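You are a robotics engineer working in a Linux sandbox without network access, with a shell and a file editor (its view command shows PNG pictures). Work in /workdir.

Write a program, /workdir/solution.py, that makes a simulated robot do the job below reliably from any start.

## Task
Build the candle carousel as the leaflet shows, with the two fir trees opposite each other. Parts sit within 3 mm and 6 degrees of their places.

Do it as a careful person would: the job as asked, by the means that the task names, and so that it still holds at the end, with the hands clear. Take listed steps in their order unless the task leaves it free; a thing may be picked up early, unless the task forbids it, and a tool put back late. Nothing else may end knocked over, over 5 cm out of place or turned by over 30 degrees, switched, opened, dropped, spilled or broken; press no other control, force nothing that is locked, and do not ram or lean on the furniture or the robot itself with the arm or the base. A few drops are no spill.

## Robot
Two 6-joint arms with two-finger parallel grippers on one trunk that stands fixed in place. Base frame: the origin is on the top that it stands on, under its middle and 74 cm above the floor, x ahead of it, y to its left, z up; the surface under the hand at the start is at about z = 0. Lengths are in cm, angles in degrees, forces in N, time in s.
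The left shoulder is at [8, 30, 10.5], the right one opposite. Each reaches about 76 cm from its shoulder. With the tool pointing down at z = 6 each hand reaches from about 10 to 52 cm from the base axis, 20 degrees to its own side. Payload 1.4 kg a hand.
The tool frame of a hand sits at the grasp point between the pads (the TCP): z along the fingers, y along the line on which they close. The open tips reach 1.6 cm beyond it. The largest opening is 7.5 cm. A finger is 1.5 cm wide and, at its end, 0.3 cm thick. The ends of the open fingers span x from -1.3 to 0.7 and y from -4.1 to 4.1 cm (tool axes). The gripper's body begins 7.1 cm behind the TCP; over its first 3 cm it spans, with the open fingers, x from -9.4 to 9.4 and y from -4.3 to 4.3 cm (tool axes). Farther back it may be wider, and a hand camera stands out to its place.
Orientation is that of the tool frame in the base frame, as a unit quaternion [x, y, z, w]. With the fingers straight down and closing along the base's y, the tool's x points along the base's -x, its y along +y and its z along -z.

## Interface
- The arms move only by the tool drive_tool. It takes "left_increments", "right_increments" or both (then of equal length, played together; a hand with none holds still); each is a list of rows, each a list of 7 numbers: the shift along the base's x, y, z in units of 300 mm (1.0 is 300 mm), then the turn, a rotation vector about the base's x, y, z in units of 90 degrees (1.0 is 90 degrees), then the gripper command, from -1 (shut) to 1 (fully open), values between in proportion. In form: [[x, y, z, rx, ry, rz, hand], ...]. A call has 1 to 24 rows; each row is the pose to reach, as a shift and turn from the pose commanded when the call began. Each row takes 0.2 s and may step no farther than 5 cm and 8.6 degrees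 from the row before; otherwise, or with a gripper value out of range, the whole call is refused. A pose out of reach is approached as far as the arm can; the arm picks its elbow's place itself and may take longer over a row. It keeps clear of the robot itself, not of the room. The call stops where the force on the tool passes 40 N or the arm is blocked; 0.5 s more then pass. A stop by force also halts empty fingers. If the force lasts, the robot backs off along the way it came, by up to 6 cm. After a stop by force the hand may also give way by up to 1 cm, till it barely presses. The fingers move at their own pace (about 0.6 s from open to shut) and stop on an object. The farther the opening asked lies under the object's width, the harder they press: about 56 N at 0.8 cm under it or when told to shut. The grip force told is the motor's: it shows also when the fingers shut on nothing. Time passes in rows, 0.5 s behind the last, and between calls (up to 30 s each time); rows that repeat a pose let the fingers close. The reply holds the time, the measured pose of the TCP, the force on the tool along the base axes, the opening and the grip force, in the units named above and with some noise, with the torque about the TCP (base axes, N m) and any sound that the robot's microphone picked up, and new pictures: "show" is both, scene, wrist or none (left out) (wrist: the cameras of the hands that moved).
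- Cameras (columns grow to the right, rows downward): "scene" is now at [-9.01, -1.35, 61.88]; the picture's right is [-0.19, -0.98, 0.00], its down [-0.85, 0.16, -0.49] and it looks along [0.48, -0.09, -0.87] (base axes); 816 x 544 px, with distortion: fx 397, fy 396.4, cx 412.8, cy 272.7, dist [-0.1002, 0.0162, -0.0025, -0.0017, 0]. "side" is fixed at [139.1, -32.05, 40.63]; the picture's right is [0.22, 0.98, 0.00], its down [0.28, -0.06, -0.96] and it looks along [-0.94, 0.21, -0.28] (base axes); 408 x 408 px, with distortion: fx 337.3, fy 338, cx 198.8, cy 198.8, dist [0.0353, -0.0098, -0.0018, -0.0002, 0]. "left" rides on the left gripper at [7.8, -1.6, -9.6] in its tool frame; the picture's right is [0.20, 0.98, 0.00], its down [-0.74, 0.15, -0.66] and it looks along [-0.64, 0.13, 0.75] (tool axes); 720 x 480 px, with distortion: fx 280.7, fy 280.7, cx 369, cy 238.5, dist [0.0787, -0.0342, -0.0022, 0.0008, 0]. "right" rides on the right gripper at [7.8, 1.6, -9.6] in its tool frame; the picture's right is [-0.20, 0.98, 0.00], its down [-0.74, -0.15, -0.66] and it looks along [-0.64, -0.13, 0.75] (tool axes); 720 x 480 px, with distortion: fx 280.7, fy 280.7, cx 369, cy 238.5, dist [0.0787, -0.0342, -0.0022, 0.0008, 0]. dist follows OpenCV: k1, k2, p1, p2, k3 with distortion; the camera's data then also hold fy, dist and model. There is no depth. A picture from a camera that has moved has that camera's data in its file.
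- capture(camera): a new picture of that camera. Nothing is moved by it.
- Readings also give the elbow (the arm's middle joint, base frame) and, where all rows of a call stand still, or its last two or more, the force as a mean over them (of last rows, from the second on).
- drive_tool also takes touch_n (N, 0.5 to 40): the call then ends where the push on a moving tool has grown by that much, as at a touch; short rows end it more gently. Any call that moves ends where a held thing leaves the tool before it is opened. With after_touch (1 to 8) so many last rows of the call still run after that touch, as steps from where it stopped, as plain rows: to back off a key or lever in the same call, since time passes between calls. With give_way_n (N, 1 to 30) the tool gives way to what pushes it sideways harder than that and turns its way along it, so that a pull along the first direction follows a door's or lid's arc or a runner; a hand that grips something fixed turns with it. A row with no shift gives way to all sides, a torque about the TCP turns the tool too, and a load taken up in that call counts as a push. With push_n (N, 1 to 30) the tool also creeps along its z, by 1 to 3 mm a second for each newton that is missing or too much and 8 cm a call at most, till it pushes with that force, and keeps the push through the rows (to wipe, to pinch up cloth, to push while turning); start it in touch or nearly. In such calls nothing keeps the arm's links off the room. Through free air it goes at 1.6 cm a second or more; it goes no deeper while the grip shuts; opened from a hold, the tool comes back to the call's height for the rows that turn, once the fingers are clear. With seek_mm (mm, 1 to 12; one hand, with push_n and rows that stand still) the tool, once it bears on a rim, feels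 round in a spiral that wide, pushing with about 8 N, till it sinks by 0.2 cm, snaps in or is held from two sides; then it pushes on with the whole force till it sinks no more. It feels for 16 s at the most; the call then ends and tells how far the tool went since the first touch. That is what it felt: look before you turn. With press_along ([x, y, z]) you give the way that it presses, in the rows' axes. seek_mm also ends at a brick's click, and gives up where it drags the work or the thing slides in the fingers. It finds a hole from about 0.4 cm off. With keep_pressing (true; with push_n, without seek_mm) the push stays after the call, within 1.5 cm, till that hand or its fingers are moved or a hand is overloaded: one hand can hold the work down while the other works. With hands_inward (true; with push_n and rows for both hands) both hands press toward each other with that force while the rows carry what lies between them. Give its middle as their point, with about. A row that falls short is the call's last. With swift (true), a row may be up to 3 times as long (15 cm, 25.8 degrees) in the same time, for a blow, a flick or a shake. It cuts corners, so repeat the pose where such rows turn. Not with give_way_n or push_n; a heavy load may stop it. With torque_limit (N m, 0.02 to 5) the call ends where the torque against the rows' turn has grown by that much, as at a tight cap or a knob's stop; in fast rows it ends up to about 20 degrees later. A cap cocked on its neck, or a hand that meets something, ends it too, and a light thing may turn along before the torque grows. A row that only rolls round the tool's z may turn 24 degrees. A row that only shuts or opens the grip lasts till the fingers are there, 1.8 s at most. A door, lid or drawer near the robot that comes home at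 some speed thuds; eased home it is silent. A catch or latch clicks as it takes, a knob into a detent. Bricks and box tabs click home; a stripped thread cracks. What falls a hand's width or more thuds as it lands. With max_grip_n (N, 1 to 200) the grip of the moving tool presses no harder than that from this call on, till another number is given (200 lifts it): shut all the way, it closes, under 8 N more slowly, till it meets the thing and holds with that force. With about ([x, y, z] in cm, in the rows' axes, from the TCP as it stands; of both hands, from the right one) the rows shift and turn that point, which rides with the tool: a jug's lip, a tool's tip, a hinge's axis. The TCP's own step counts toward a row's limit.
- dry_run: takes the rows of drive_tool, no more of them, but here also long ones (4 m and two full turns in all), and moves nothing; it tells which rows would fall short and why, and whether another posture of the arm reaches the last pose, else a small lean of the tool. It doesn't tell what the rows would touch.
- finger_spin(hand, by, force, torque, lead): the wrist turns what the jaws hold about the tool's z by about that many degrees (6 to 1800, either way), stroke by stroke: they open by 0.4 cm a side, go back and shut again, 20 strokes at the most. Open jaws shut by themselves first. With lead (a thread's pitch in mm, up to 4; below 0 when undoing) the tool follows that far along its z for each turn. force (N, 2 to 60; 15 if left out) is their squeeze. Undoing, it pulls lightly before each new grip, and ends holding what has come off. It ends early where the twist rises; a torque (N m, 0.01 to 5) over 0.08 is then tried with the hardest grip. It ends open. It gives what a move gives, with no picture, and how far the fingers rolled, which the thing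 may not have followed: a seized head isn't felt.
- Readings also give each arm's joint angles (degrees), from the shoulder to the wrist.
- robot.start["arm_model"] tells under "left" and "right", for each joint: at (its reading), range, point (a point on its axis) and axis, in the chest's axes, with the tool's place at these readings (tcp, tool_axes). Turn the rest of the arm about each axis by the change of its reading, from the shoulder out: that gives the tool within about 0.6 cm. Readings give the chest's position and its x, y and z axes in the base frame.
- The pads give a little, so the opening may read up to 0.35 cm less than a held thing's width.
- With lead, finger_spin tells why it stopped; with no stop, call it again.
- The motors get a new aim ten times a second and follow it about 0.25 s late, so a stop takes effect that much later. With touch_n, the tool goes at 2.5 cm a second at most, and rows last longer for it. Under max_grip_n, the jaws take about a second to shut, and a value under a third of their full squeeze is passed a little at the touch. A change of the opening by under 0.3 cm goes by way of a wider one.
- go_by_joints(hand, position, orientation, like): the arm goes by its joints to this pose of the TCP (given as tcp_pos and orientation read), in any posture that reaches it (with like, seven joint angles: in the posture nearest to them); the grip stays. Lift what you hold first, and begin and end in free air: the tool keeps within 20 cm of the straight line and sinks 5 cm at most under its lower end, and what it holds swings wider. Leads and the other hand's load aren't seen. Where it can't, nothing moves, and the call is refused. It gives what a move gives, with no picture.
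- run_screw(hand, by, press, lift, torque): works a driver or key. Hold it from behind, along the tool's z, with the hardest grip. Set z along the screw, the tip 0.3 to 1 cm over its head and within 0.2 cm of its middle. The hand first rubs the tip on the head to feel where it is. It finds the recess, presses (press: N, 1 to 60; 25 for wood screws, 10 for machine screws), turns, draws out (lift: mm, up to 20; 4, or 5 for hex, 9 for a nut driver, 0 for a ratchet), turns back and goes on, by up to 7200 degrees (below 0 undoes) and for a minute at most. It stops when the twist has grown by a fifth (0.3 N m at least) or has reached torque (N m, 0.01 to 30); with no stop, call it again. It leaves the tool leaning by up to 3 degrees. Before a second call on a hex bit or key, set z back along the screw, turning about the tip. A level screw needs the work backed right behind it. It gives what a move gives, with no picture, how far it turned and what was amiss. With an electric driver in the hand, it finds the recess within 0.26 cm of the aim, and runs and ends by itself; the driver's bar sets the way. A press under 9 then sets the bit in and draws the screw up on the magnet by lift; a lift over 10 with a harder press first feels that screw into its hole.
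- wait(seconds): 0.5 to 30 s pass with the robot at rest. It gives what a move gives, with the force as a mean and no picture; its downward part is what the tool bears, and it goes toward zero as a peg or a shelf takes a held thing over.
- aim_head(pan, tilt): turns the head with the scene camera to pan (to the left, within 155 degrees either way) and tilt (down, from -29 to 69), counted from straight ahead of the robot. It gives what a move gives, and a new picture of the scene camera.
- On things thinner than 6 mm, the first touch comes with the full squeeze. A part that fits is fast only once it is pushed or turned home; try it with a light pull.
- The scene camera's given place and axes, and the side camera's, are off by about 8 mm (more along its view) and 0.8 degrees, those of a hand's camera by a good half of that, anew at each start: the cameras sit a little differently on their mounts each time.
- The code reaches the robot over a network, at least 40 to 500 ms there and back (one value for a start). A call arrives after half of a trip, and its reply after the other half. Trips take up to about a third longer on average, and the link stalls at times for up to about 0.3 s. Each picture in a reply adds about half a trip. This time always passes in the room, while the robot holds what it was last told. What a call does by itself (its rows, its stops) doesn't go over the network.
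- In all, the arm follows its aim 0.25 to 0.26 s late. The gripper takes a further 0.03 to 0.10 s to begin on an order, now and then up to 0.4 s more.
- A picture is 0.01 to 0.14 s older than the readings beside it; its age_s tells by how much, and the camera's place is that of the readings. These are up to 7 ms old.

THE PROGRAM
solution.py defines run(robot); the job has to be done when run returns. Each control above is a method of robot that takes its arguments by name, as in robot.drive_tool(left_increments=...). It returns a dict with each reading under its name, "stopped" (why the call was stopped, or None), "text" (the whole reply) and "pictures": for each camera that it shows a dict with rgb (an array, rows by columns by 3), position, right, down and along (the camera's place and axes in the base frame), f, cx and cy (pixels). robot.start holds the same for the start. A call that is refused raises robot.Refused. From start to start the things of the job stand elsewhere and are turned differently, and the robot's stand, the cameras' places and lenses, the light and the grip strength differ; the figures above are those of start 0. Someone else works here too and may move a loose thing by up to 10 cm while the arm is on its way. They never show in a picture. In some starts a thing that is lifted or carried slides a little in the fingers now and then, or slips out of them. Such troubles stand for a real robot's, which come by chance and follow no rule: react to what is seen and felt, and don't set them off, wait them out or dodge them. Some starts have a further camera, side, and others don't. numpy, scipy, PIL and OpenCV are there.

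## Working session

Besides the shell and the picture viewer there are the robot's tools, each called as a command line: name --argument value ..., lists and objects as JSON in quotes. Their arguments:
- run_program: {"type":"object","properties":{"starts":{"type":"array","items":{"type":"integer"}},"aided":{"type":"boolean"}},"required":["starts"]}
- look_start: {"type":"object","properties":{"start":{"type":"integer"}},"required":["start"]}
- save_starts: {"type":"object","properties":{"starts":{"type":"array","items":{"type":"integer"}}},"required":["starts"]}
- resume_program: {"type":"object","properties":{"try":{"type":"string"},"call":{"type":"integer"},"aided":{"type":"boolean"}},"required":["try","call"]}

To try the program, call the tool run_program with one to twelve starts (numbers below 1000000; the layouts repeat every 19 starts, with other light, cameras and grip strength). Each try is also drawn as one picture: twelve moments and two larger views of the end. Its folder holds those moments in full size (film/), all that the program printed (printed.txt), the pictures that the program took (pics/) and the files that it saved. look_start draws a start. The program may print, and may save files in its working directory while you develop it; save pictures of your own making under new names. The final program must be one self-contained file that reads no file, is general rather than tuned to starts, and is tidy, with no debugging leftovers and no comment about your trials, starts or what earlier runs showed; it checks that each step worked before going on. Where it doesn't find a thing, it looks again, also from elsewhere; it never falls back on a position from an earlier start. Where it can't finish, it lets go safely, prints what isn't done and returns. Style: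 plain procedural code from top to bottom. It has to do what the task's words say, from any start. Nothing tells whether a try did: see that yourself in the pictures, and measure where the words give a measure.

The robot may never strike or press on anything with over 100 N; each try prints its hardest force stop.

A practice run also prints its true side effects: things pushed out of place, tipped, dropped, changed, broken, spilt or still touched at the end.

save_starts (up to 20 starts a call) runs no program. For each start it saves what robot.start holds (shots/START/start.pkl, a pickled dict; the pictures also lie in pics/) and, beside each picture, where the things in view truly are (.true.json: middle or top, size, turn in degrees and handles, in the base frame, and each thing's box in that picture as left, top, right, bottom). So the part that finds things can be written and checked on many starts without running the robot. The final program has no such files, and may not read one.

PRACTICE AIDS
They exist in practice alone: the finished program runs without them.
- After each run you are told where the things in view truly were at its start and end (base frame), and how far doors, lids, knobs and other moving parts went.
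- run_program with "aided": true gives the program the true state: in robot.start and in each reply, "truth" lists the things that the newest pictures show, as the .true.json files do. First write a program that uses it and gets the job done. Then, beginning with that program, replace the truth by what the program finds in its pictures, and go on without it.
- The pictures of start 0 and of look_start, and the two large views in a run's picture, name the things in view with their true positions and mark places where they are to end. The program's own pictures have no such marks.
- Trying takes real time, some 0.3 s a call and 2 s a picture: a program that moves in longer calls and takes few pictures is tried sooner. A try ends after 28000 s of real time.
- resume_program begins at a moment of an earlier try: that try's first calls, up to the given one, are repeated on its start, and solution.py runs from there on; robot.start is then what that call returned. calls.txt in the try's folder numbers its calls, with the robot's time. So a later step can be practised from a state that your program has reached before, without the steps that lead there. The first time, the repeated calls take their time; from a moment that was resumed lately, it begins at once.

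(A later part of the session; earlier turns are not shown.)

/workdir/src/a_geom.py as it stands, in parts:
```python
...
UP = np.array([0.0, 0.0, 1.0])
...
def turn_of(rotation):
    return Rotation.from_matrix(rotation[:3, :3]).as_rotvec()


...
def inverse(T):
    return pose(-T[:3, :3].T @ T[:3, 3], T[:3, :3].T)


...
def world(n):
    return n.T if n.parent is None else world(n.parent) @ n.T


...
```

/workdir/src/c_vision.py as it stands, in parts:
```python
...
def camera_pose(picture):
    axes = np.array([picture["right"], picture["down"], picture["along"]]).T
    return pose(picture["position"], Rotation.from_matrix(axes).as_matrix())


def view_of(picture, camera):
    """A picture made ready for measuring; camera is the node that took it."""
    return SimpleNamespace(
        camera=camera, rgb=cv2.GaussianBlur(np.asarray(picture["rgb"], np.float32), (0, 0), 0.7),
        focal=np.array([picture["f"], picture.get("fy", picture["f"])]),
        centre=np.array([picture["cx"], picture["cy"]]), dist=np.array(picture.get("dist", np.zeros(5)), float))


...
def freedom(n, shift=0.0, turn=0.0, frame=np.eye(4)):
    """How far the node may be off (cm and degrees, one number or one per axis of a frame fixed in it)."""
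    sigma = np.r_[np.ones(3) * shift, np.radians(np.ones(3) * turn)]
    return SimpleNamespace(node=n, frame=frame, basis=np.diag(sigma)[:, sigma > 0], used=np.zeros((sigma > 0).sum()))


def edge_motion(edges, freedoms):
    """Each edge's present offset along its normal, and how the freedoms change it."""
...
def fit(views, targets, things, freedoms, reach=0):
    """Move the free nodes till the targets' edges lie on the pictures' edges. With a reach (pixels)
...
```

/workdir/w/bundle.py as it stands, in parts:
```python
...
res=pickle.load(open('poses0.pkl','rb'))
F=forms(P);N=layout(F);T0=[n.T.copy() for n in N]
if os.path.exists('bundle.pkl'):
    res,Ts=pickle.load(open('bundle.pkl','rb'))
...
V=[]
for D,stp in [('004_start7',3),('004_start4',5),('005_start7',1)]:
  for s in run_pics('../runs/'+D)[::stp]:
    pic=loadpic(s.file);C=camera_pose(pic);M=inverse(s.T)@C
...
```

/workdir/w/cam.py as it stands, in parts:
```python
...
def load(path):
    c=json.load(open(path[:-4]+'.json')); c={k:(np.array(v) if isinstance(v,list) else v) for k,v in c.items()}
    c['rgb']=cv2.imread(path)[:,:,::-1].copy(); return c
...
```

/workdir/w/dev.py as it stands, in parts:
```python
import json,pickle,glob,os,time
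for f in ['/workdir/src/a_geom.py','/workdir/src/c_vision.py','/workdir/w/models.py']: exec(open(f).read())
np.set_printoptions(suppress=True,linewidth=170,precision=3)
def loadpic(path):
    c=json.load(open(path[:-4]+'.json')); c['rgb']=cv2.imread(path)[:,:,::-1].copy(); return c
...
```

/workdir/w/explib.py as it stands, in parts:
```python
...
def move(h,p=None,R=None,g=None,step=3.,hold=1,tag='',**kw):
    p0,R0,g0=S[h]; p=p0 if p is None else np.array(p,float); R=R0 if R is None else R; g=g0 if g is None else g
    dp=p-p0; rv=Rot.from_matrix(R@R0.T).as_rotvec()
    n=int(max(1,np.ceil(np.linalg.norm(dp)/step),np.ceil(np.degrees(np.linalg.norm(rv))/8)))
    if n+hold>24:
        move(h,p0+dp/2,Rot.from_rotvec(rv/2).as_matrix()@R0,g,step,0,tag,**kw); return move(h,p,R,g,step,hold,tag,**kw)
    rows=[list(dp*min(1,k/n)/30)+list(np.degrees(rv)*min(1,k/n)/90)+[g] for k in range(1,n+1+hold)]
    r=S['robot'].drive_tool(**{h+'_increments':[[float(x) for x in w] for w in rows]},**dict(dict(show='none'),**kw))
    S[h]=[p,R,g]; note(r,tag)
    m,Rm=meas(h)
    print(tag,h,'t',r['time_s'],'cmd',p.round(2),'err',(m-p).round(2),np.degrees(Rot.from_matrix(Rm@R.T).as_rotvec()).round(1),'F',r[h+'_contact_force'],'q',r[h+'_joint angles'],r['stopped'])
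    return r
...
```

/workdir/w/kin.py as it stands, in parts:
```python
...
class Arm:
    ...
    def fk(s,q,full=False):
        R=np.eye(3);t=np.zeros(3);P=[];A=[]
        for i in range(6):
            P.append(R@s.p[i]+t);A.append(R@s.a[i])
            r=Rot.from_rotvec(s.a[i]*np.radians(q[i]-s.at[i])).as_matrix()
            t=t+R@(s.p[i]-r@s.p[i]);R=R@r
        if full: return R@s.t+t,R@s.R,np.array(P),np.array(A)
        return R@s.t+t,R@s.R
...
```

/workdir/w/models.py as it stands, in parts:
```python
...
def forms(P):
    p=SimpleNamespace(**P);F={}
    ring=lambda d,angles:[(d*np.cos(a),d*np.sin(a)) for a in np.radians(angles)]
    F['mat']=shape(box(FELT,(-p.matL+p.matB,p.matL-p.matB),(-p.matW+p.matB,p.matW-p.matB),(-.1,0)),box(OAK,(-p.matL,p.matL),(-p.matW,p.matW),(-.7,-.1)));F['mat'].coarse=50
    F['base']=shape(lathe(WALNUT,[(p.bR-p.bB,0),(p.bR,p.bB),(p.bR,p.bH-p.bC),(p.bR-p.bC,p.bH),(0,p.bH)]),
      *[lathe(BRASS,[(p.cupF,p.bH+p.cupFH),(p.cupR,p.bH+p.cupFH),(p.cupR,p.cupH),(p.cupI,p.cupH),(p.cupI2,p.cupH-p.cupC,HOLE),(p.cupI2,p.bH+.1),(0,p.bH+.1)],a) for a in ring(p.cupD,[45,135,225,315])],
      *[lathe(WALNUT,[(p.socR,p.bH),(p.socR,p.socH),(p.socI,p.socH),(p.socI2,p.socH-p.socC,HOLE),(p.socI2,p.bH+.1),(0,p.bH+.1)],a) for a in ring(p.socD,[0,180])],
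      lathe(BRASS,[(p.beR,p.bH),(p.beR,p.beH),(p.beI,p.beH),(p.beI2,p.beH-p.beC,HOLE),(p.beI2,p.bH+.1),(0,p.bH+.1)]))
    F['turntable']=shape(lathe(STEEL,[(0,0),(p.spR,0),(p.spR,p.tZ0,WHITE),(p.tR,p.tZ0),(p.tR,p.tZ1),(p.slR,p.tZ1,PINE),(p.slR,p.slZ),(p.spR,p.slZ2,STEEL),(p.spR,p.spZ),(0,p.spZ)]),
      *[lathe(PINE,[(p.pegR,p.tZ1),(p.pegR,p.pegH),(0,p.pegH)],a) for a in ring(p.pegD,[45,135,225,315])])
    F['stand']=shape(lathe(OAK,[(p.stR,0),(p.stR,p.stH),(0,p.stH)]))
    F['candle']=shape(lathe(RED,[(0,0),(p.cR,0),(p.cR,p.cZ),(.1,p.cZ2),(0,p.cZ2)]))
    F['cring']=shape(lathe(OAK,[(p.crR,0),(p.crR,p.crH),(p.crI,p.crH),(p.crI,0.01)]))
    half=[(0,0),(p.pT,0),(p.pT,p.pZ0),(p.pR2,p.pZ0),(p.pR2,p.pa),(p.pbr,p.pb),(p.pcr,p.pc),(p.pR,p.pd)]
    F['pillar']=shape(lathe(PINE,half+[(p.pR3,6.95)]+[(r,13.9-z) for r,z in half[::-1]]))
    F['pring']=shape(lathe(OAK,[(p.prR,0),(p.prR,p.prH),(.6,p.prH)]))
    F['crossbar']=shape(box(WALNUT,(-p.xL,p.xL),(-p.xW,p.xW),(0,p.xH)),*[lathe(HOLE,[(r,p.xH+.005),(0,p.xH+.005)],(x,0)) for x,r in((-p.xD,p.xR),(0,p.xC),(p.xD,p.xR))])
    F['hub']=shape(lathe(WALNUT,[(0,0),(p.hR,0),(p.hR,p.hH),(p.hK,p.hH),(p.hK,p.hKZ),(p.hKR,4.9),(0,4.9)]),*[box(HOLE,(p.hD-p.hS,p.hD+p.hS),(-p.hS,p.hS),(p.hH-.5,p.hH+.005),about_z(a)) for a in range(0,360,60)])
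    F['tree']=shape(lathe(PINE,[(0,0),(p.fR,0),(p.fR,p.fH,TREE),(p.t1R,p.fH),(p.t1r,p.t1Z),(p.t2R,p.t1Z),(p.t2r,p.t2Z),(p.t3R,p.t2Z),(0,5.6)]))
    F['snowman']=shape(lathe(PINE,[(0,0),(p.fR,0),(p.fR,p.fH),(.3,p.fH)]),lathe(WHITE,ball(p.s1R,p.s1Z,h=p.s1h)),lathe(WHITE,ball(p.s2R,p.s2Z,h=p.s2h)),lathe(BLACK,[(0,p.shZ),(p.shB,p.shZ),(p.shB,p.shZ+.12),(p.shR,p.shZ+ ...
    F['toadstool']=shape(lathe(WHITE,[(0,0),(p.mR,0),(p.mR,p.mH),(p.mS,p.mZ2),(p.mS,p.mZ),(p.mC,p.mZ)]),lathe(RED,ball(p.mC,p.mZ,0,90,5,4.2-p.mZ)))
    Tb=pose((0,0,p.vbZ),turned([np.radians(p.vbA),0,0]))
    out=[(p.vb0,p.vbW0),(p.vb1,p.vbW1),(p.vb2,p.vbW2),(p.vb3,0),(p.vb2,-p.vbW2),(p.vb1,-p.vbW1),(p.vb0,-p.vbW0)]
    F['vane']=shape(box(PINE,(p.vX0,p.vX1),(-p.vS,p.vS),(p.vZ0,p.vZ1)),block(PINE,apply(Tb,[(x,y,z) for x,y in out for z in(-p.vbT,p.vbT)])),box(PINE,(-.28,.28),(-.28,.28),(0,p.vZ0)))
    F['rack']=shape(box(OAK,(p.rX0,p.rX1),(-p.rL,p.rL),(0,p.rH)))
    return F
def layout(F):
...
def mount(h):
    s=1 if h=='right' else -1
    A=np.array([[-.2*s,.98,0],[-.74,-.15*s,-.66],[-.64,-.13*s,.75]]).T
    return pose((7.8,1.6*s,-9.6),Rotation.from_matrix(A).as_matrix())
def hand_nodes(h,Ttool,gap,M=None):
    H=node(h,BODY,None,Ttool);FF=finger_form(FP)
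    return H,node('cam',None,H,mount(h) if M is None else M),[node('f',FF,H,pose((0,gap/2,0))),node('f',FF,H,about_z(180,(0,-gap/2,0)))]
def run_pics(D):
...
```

View /workdir/w/a.png

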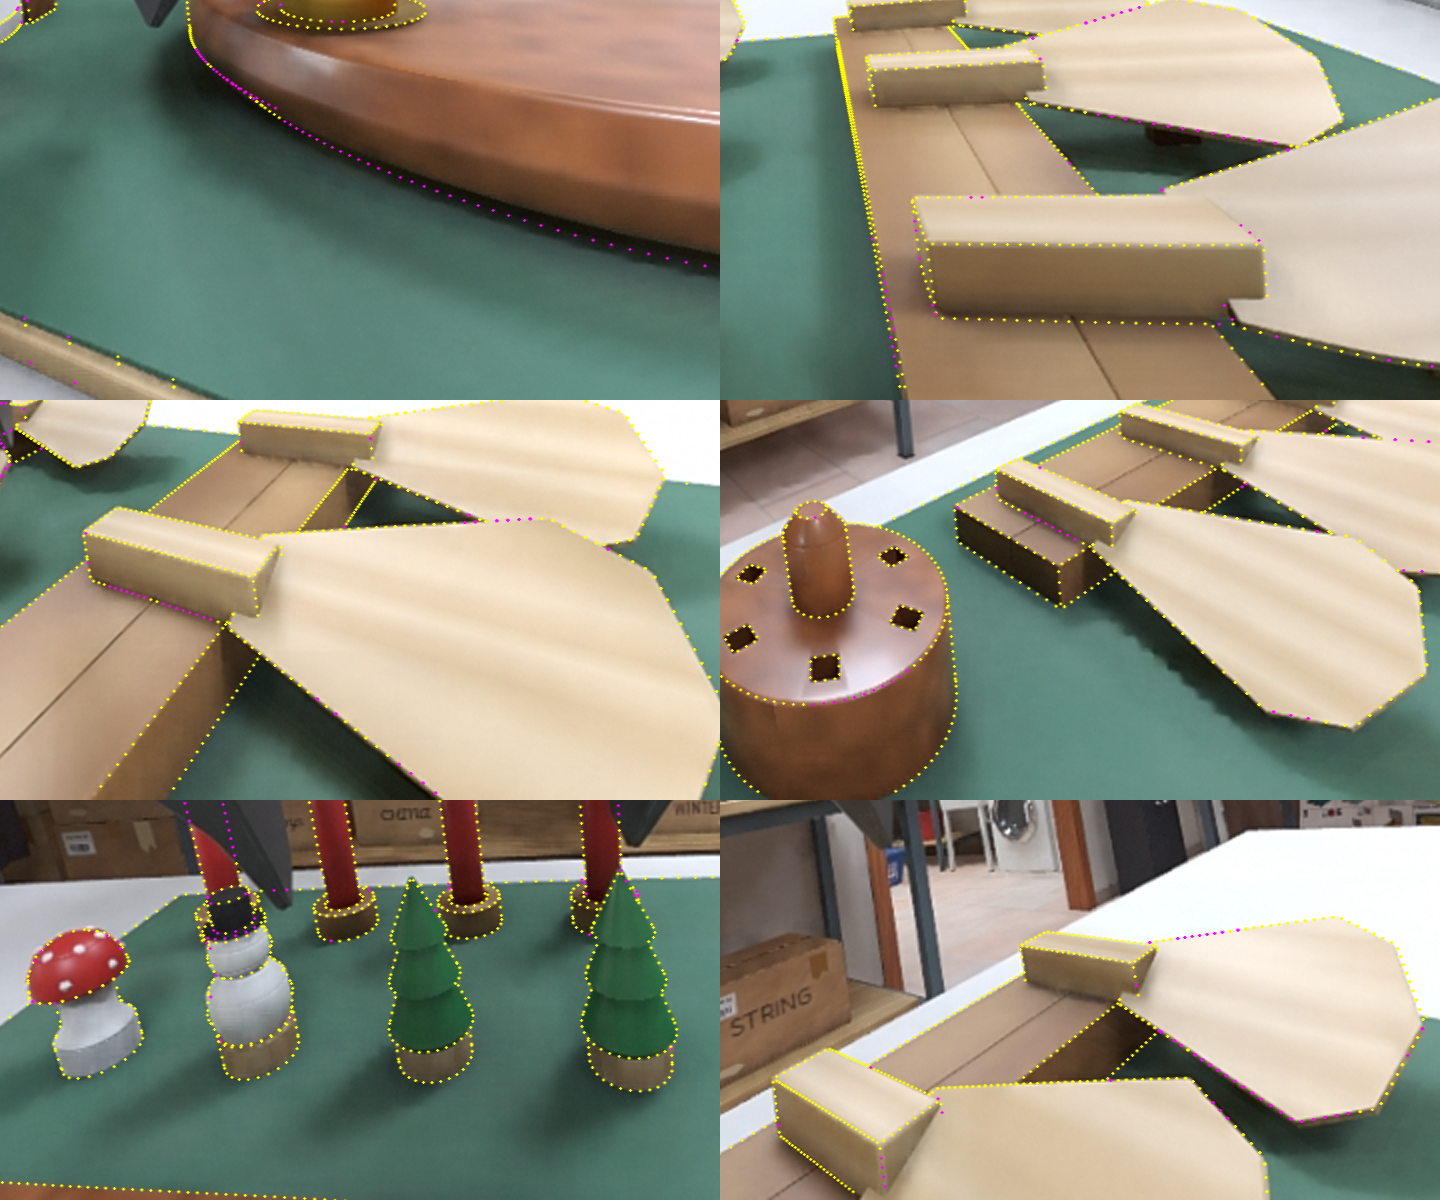

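```bash
cd /workdir/w; export OMP_NUM_THREADS=1; python3 - <<'EOF'
import json
s=open('models.py').read()
s=s.replace("[(p.bR-p.bB,0),(p.bR,p.bB),(p.bR,p.bH-p.bC),(p.bR-p.bC,p.bH),(0,p.bH)]","[(0,p.bZ0),(p.bR-p.bB,p.bZ0),(p.bR,p.bZ1),(p.bR,p.bZ2),(p.bR-p.bC,p.bH),(0,p.bH)]")
open('models.py','w').write(s)
P=json.load(open('P.json'));P.update(bZ0=.6,bZ1=1.2,bZ2=2.1,bB=.25,bC=.25,matB=.02,vbT=.05,socI=.62,socC=.1);json.dump(P,open('P.json','w'))
EOF
python3 bundle.py "[(6,2),(6,2),(6,1.5),(5,1.2),(5,1.2),(4,1),(4,1),(4,.9),(4,.9)]" | tail -3
cat > t9.py <<'EOF'
exec(open('dev.py').read())
F=forms(P);N=layout(F);res,Ts=pickle.load(open('bundle.pkl','rb'))
for n,T in zip(N,Ts): n.T=T
out={}
for D in ['004_start7','004_start4','005_start7']:
  for s in run_pics('../runs/'+D):
    pic=loadpic(s.file);C=camera_pose(pic);M=inverse(s.T)@C
    H,cam,fi=hand_nodes(s.h,res[s.file][0]@inverse(M),s.gap,M);v=view_of(pic,cam)
    E=fit([v],N,N+[H]+fi,[freedom(H,1,3.)],12)
    now,mot=edge_motion(E[0],[freedom(H,1,57.3)])
    out[s.file]=dict(C=C,true=world(cam),H=H.T,q=s.q,h=s.h,D=D,T=s.T,info=mot.T*E[0].found@mot,sup=E[0].found.sum()/E[0].weight.sum(),F=s.st[s.h+'_contact_force'])
pickle.dump(out,open('poses1.pkl','wb'))
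EOF
python3 t9.py
```

```text
8 0.607
matL=37.74 matW=16.28 matB=0.00 bH=2.38 bC=0.24 bB=0.16 cupD=7.58 cupF=1.48 cupFH=0.19 cupR=1.02 cupH=3.83 cupI=0.93 cupI2=0.71 cupC=0.17 socD=6.78 socR=1.13 socH=3.75 socI=0.52 socI2=0.52 socC=0.02 beR=0.87 beH=4.09 beI=0.50 beI2=0.33 beC=0.20 tZ0=1.99 tZ1=2.48 pegD=3.10 pegR=0.28 pegH=3.20? slR=0.75 slZ=9.14? slZ2=9.73? spR=0.31? spZ=17.10? stR=2.35 stH=1.50? cZ=6.36 cZ2=7.07 crR=1.29 crH=1.15 crI=0.81 pR=0.69 pR2=0.90 pZ0=1.20 pZ1=12.70? pT=0.49? prR=1.29 prH=1.35 xD=6.80 xR=0.53 xC=0.33 hH=2.54 hK=0.79 hKZ=4.31 hKR=0.37 hD=2.25 hS=0.31 fR=1.08 fH=1.09 t1R=1.22 t1Z=2.57 t1r=0.72 t2R=1.01 t2Z=3.92 t2r=0.47 t3R=0.79 s1R=1.19 s1Z=1.84 s2R=0.87 s2Z=3.51 shR=0.56 shB=0.85 shZ=4.27 mR=1.09 mH=0.94? mS=0.75 mZ=2.75 mC=1.28 vS=0.58 vX0=-0.47? vX1=3.69? vZ0=0.94 vZ1=2.07 vbZ=1.55 vbA=28.83? vb0=3.18? vbW0=0.92 vb1=7.89? vbW1=2.32 vb2=9.12? vbW2=1.70 vb3=9.71? vbT=0.00 rL=9.02? rX0=-1.12? rX1=2.97? rH=1.38 pR3=0.76 pa=1.79? pb=2.27? pbr=0.66 pc=2.79 pcr=0.87 pd=3.33? s1h=1.46? s2h=0.94? mZ2=1.49? bZ0=0.69 bZ1=0.96 bZ2=1.62
[('mat', [43.1, -7.75]), ('base', [40.98, -9.86]), ('hub', [59.04, -7.4]), ('vane', [65.8, -12.64]), ('vane', [70.75, -17.59]), ('vane', [75.68, -22.54]), ('rack', [70.75, -17.62]), ('vane', [55.56, -22.89]), ('vane', [60.52, -27.87]), ('vane', [65.48, -32.84]), ('rack', [60.51, -27.86])]
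```

```bash
cd /workdir/w; export OMP_NUM_THREADS=1; cat > t10.py <<'EOF'
exec(open('dev.py').read())
from kin import Arm
from scipy.optimize import least_squares
O=pickle.load(open('poses1.pkl','rb'))
def grav(A,q):
    p,R,Pp,Ax=A.fk(q,True)
    masses=[((Pp[1]+Pp[2])/2,1.3,1),((Pp[2]+Pp[3])/2,1.0,2),(Pp[4],.45,3),(Pp[5],.4,4),(p-R[:,2]*10,.7,5)]
    return np.array([sum(m*9.81*np.cross(c-Pp[j],-UP)@Ax[j]/100 for c,m,l in masses if l>=j) for j in range(6)])
for st in(7,4):
  am=pickle.load(open(f'../shots/{st}/start.pkl','rb'))['arm_model']
  for h in('right','left'):
    A=Arm(am[h]);S=[o for f,o in O.items() if o['h']==h and o['D'].endswith(f'start{st}') and o['sup']>.45]
    for o in S:
        o['Tr']=o['C']@inverse(mount(h));o['g']=grav(A,o['q']);p,R,Pp,Ax=A.fk(o['q'],True);o['J']=np.vstack([np.cross(Ax,o['Tr'][:3,3]-Pp).T,Ax.T])
    M=np.mean([inverse(o['T'])@o['C'] for o in S],0);print(st,h,len(S),'read mount',M[:3,3].round(2),M[:3,:3].T.round(3).tolist(),'fk err',np.abs([A.fk(o['q'])[0]-o['T'][:3,3] for o in S]).max(0))
    Y=[];X=[]
    for o in S:
        Tt=o['true']@inverse(mount(h));R=o['Tr'][:3,:3]
        Y.append(np.r_[Tt[:3,3]-o['Tr'][:3,3],turn_of(Tt[:3,:3]@R.T)])
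        B=np.zeros((6,6));B[:3,:3]=R;B[3:,3:]=R
        X.append(np.c_[o['J']*np.radians(1),B*[1,1,1,.01745,.01745,.01745],(o['J']*o['g']*np.radians(1))[:,1:5],np.eye(6)[:,:3]])
    Y=np.array(Y);X=np.array(X);W=np.r_[[1/.05]*3,[1/.003]*3]
    for nm,sig in [('offs+mount',[2]*6+[.4]*3+[.4]*3+[1e-6]*4+[1e-6]*3),('+grav',[2]*6+[.4]*3+[.4]*3+[.5]*4+[1e-6]*3),('+base',[2]*6+[.4]*3+[2]*3+[.5]*4+[.5]*3)]:
        Z=(X*W[:,None]*sig).reshape(-1,len(sig));c=np.linalg.solve(Z.T@Z+np.eye(len(sig)),Z.T@(Y*W).ravel())*sig
        r=Y-X@c;print('  ',nm,'rms',r[:,:3].std(0).round(2),np.degrees(r[:,3:].std(0)).round(2),c.round(2).tolist())
    if st==7 and h=='right':
        for o,x in zip(S,r): print(o['D'][:3],o['q'].round(),np.degrees(np.linalg.lstsq(o['J']*W[:,None],x*W,rcond=1e-2)[0]).round(1),x[:3].round(2))
EOF
python3 t10.py | cut -c1-230 | awk 'NR<12||NR%3==0||/rms|mount/'
```

```text
7 right 45 read mount [ 7.83  1.6  -9.61] [[-0.203, 0.979, -0.0], [-0.739, -0.153, -0.656], [-0.643, -0.133, 0.754]] fk err [0.054 0.069 0.049]
   offs+mount rms [0.08 0.13 0.1 ] [0.23 0.13 0.23] [-0.03, 0.17, 0.21, 0.25, 0.28, 1.24, -0.78, -0.21, 0.45, 0.61, 0.52, 0.04, -0.0, 0.0, 0.0, 0.0, 0.0, 0.0, -0.0]
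   +grav rms [0.08 0.13 0.09] [0.2  0.13 0.23] [-0.05, 0.5, -1.59, 0.47, 0.3, 1.2, -0.74, -0.18, 0.53, 0.59, 0.45, 0.04, -0.03, 0.26, 0.13, 0.57, 0.0, -0.0, 0.0]
   +base rms [0.06 0.1  0.09] [0.21 0.08 0.22] [-0.12, -0.53, -0.05, 0.74, 0.11, 0.66, -0.76, -0.1, 0.46, 0.73, 0.32, 0.52, 0.01, 0.08, 0.24, 0.25, 0.36, 0.13, -0.21]
004 [26. 24. 62. 49. 91.  0.] [ 0.2 -0.  -0.2  0.1 -0.1 -0.1] [-0.11  0.2   0.1 ]
004 [ 39.   7. 105.  32.  96.   6.] [ 0.1  0.   0.  -0.1  0.2 -0.1] [ 0.02  0.02 -0.02]
004 [ 21.  18.  82.  62.  78. -30.] [ 0.2 -0.1 -0.1  0.   0.2  0.4] [-0.05  0.14  0.1 ]
004 [ 32.   8. 105.  36.  99.  12.] [-0.1  0.  -0.  -0.   0.  -0. ] [ 0.05 -0.03  0.02]
004 [22. 24. 76. 59. 87. 12.] [ 0.2 -0.2  0.2 -0.2  0.2  0.2] [-0.04  0.09  0.03]
004 [ 19.  20.  88.  54.  64. -40.] [ 0.2 -0.1  0.  -0.   0.1  0.3] [-0.05  0.1   0.06]
004 [29. 34. 59. 72. 82. -2.] [-0.1 -0.2  0.5 -0.4  0.2  0.2] [ 0.04 -0.08 -0.07]
004 [24. 11. 93. 51. 96. 23.] [ 0.1  0.1 -0.2  0.1 -0.1  0.1] [0.01 0.14 0.07]
004 [32. 41. 44. 84. 97. 17.] [ 0.3 -0.2  0.8 -0.5  0.2  0.3] [-0.13  0.16 -0.14]
004 [ 22.  10.  96.  42.  77. -26.] [-0.1 -0.1 -0.1 -0.   0.   0.1] [ 0.04 -0.04  0.09]
004 [ 36.  17.  86.  54. 106.  30.] [ 0.  -0.1  0.2 -0.1  0.2  0. ] [-0.02 -0.03 -0.05]
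004 [ 29.  23.  75.  67.  87. -14.] [-0.  -0.1  0.2 -0.3  0.1  0.3] [ 0.01 -0.02 -0.03]
004 [ 24.  27.  73.  58.  65. -36.] [ 0.2 -0.2  0.2 -0.2  0.1  0.3] [-0.08  0.11  0.03]
005 [22. 42. 57. 42. 89. -2.] [-0.3 -0.5  0.9 -0.5 -0.4 -0.3] [-0.02 -0.21 -0.02]
005 [ 19.  36.  73.  40. 120.  39.] [-0.1 -0.2  0.5 -0.6 -0.3 -0.3] [ 0.03 -0.02 -0.04]
005 [ 0. 33. 82. 23. 90.  0.] [-0.1 -0.2  0.1 -0.1 -0.4 -0. ] [0.   0.01 0.09]
005 [ -4.  39.  71.  29.  81. -10.] [-0.2  0.2 -0.5  0.4 -0.7 -0.1] [ 0.03 -0.05  0.08]
005 [ 33. -10. 136.  28.  56. -49.] [ 0.1 -0.2 -0.2  0.3  0.2  0.1] [-0.02 -0.01  0.11]
005 [ 62. -18. 135.  29.  80. -18.] [-0.4  0.1 -0.2  0.5  0.1 -0.6] [ 0.23 -0.18  0.01]
005 [ 47.  15. 101.  28.  76. -18.] [ 0.2  0.2  0.1 -0.1  0.2 -0.3] [-0.06  0.03 -0.22]
7 left 30 read mount [ 7.85 -1.5  -9.57] [[0.203, 0.979, 0.001], [-0.739, 0.154, -0.656], [-0.643, 0.133, 0.754]] fk err [0.043 0.05  0.055]
   offs+mount rms [0.11 0.14 0.1 ] [0.29 0.14 0.16] [0.04, 0.5, -0.34, 2.23, 0.95, 1.08, 0.63, 0.13, -0.03, 0.2, 0.52, -0.09, 0.0, 0.0, 0.0, -0.0, 0.0, 0.0, -0.0]
   +grav rms [0.09 0.15 0.09] [0.28 0.11 0.16] [0.01, 0.5, -1.41, 1.95, 1.06, 1.07, 0.64, 0.08, -0.01, 0.31, 0.57, -0.09, -0.01, 0.19, 0.3, -1.37, 0.0, 0.0, 0.0]
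   +base rms [0.06 0.09 0.07] [0.19 0.11 0.16] [0.4, -0.25, -1.34, 2.56, 0.71, 0.62, 0.51, -0.33, -0.3, -0.25, 0.45, -0.83, 0.02, 0.24, 0.03, -0.61, 0.85, 0.25, -0.38]
4 right 24 read mount [ 7.87  1.6  -9.63] [[-0.203, 0.979, -0.0], [-0.739, -0.154, -0.656], [-0.643, -0.133, 0.755]] fk err [0.041 0.047 0.061]
   offs+mount rms [0.07 0.11 0.11] [0.09 0.1  0.18] [-0.84, 1.13, -0.68, 1.51, -1.9, -3.74, -0.41, 0.43, -0.13, -0.21, 0.14, -0.17, -0.0, 0.0, 0.0, -0.0, 0.0, 0.0, 0.0]
   +grav rms [0.06 0.11 0.06] [0.12 0.09 0.18] [-0.82, 1.68, -3.39, 1.84, -1.81, -3.72, -0.36, 0.45, -0.01, -0.28, 0.09, -0.17, -0.06, 0.41, 0.08, -0.63, 0.0, 0.0, 0.0]
   +base rms [0.05 0.08 0.06] [0.08 0.09 0.17] [-0.49, -0.91, 0.13, 2.21, -1.85, -1.4, -0.21, 0.32, -0.02, -0.1, 0.02, -2.19, 0.05, -0.0, 0.4, -0.07, 0.93, 0.15, -0.41]
4 left 20 read mount [ 7.77 -1.67 -9.49] [[0.203, 0.979, -0.0], [-0.739, 0.153, -0.656], [-0.643, 0.133, 0.754]] fk err [0.051 0.062 0.066]
   offs+mount rms [0.08 0.1  0.07] [0.19 0.1  0.16] [-1.28, 1.2, -0.52, 2.71, -1.33, -1.17, -0.0, -0.07, -0.25, 0.22, -0.03, 0.06, 0.0, 0.0, 0.0, -0.0, 0.0, 0.0, 0.0]
   +grav rms [0.08 0.09 0.04] [0.16 0.08 0.16] [-1.19, 0.81, -4.14, 2.98, -1.05, -1.08, 0.09, -0.07, -0.14, 0.45, 0.04, 0.06, 0.04, 0.58, -0.12, -0.76, 0.0, 0.0, 0.0]
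   +base rms [0.07 0.08 0.04] [0.15 0.07 0.16] [-0.61, -0.04, -3.41, 2.85, -0.98, -0.28, 0.25, -0.12, 0.07, 0.2, 0.01, 0.38, 0.09, 0.48, 0.32, -0.21, 0.54, 0.29, 0.09]
```

```bash
cd /workdir && ls -la . src w runs | head -120
```

```text
.:
total 44
drwxr-xr-x  8 agent agent 4096 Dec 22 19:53 .
drwxr-xr-x 22 root  root  4096 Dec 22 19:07 ..
drwxr-xr-x  2 agent agent 4096 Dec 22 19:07 pics
drwxr-xr-x  6 agent agent 4096 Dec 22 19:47 runs
drwxr-xr-x 25 agent agent 4096 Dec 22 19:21 shots
-rw-r--r--  1 agent agent 4718 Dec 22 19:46 solution.py
drwxr-xr-x  2 agent agent 4096 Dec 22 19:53 src
drwxr-xr-x  3 agent agent 4096 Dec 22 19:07 start0
drwxr-xr-x  3 agent agent 4096 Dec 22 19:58 w

runs:
total 24
drwxr-xr-x 6 agent agent 4096 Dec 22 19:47 .
drwxr-xr-x 8 agent agent 4096 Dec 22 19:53 ..
drwxr-xr-x 4 agent agent 4096 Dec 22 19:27 003_start7
drwxr-xr-x 4 agent agent 4096 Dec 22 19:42 004_start4
drwxr-xr-x 4 agent agent 4096 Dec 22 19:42 004_start7
drwxr-xr-x 4 agent agent 4096 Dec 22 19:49 005_start7

src:
total 32
drwxr-xr-x 2 agent agent  4096 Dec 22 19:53 .
drwxr-xr-x 8 agent agent  4096 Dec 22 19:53 ..
-rw-r--r-- 1 agent agent  8263 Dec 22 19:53 a_geom.py
-rw-r--r-- 1 agent agent 11856 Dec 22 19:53 c_vision.py

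w:
total 16824
drwxr-xr-x 3 agent agent    4096 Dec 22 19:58 .
drwxr-xr-x 8 agent agent    4096 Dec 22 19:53 ..
-rw-r--r-- 1 agent agent    3054 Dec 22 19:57 P.json
drwxr-xr-x 2 agent agent    4096 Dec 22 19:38 __pycache__
-rw-r--r-- 1 agent agent 1784706 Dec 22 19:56 a.png
-rw-r--r-- 1 agent agent 3356598 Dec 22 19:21 b.png
-rw-r--r-- 1 agent agent   30408 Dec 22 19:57 bundle.pkl
-rw-r--r-- 1 agent agent    3125 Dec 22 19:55 bundle.py
-rw-r--r-- 1 agent agent    1058 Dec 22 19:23 cam.py
-rw-r--r-- 1 agent agent    1204 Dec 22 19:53 dev.py
-rw-r--r-- 1 agent agent    1106 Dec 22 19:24 e1.py
-rw-r--r-- 1 agent agent    1354 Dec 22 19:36 e2.py
-rw-r--r-- 1 agent agent    1327 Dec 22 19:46 e3.py
-rw-r--r-- 1 agent agent    3391 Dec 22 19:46 explib.py
-rw-r--r-- 1 agent agent    1513 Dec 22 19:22 kin.py
-rw-r--r-- 1 agent agent    6801 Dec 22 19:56 models.py
-rw-r--r-- 1 agent agent     757 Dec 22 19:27 mont.py
-rw-r--r-- 1 agent agent     549 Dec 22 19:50 mont2.py
-rw-r--r-- 1 agent agent   26382 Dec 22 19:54 poses0.pkl
-rw-r--r-- 1 agent agent  139000 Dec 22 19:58 poses1.pkl
-rw-r--r-- 1 agent agent 2467172 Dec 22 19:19 scenes0.png
-rw-r--r-- 1 agent agent 2413892 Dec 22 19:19 scenes1.png
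-rw-r--r-- 1 agent agent 2481138 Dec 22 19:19 scenes2.png
-rw-r--r-- 1 agent agent 2497468 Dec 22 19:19 scenes3.png
-rw-r--r-- 1 agent agent 1890163 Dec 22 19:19 scenes4.png
-rw-r--r-- 1 agent agent     852 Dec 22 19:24 t1.py
-rw-r--r-- 1 agent agent    1941 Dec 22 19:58 t10.py
-rw-r--r-- 1 agent agent     633 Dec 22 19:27 t2.py
-rw-r--r-- 1 agent agent     486 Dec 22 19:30 t3.py
-rw-r--r-- 1 agent agent    1235 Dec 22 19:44 t4.py
-rw-r--r-- 1 agent agent     376 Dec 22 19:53 t5.py
-rw-r--r-- 1 agent agent     871 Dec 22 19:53 t6.py
-rw-r--r-- 1 agent agent    1420 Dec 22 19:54 t7.py
-rw-r--r-- 1 agent agent     537 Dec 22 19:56 t8.py
-rw-r--r-- 1 agent agent     660 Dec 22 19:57 t9.py
-rw-r--r-- 1 agent agent   15494 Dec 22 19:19 truth0.txt
```

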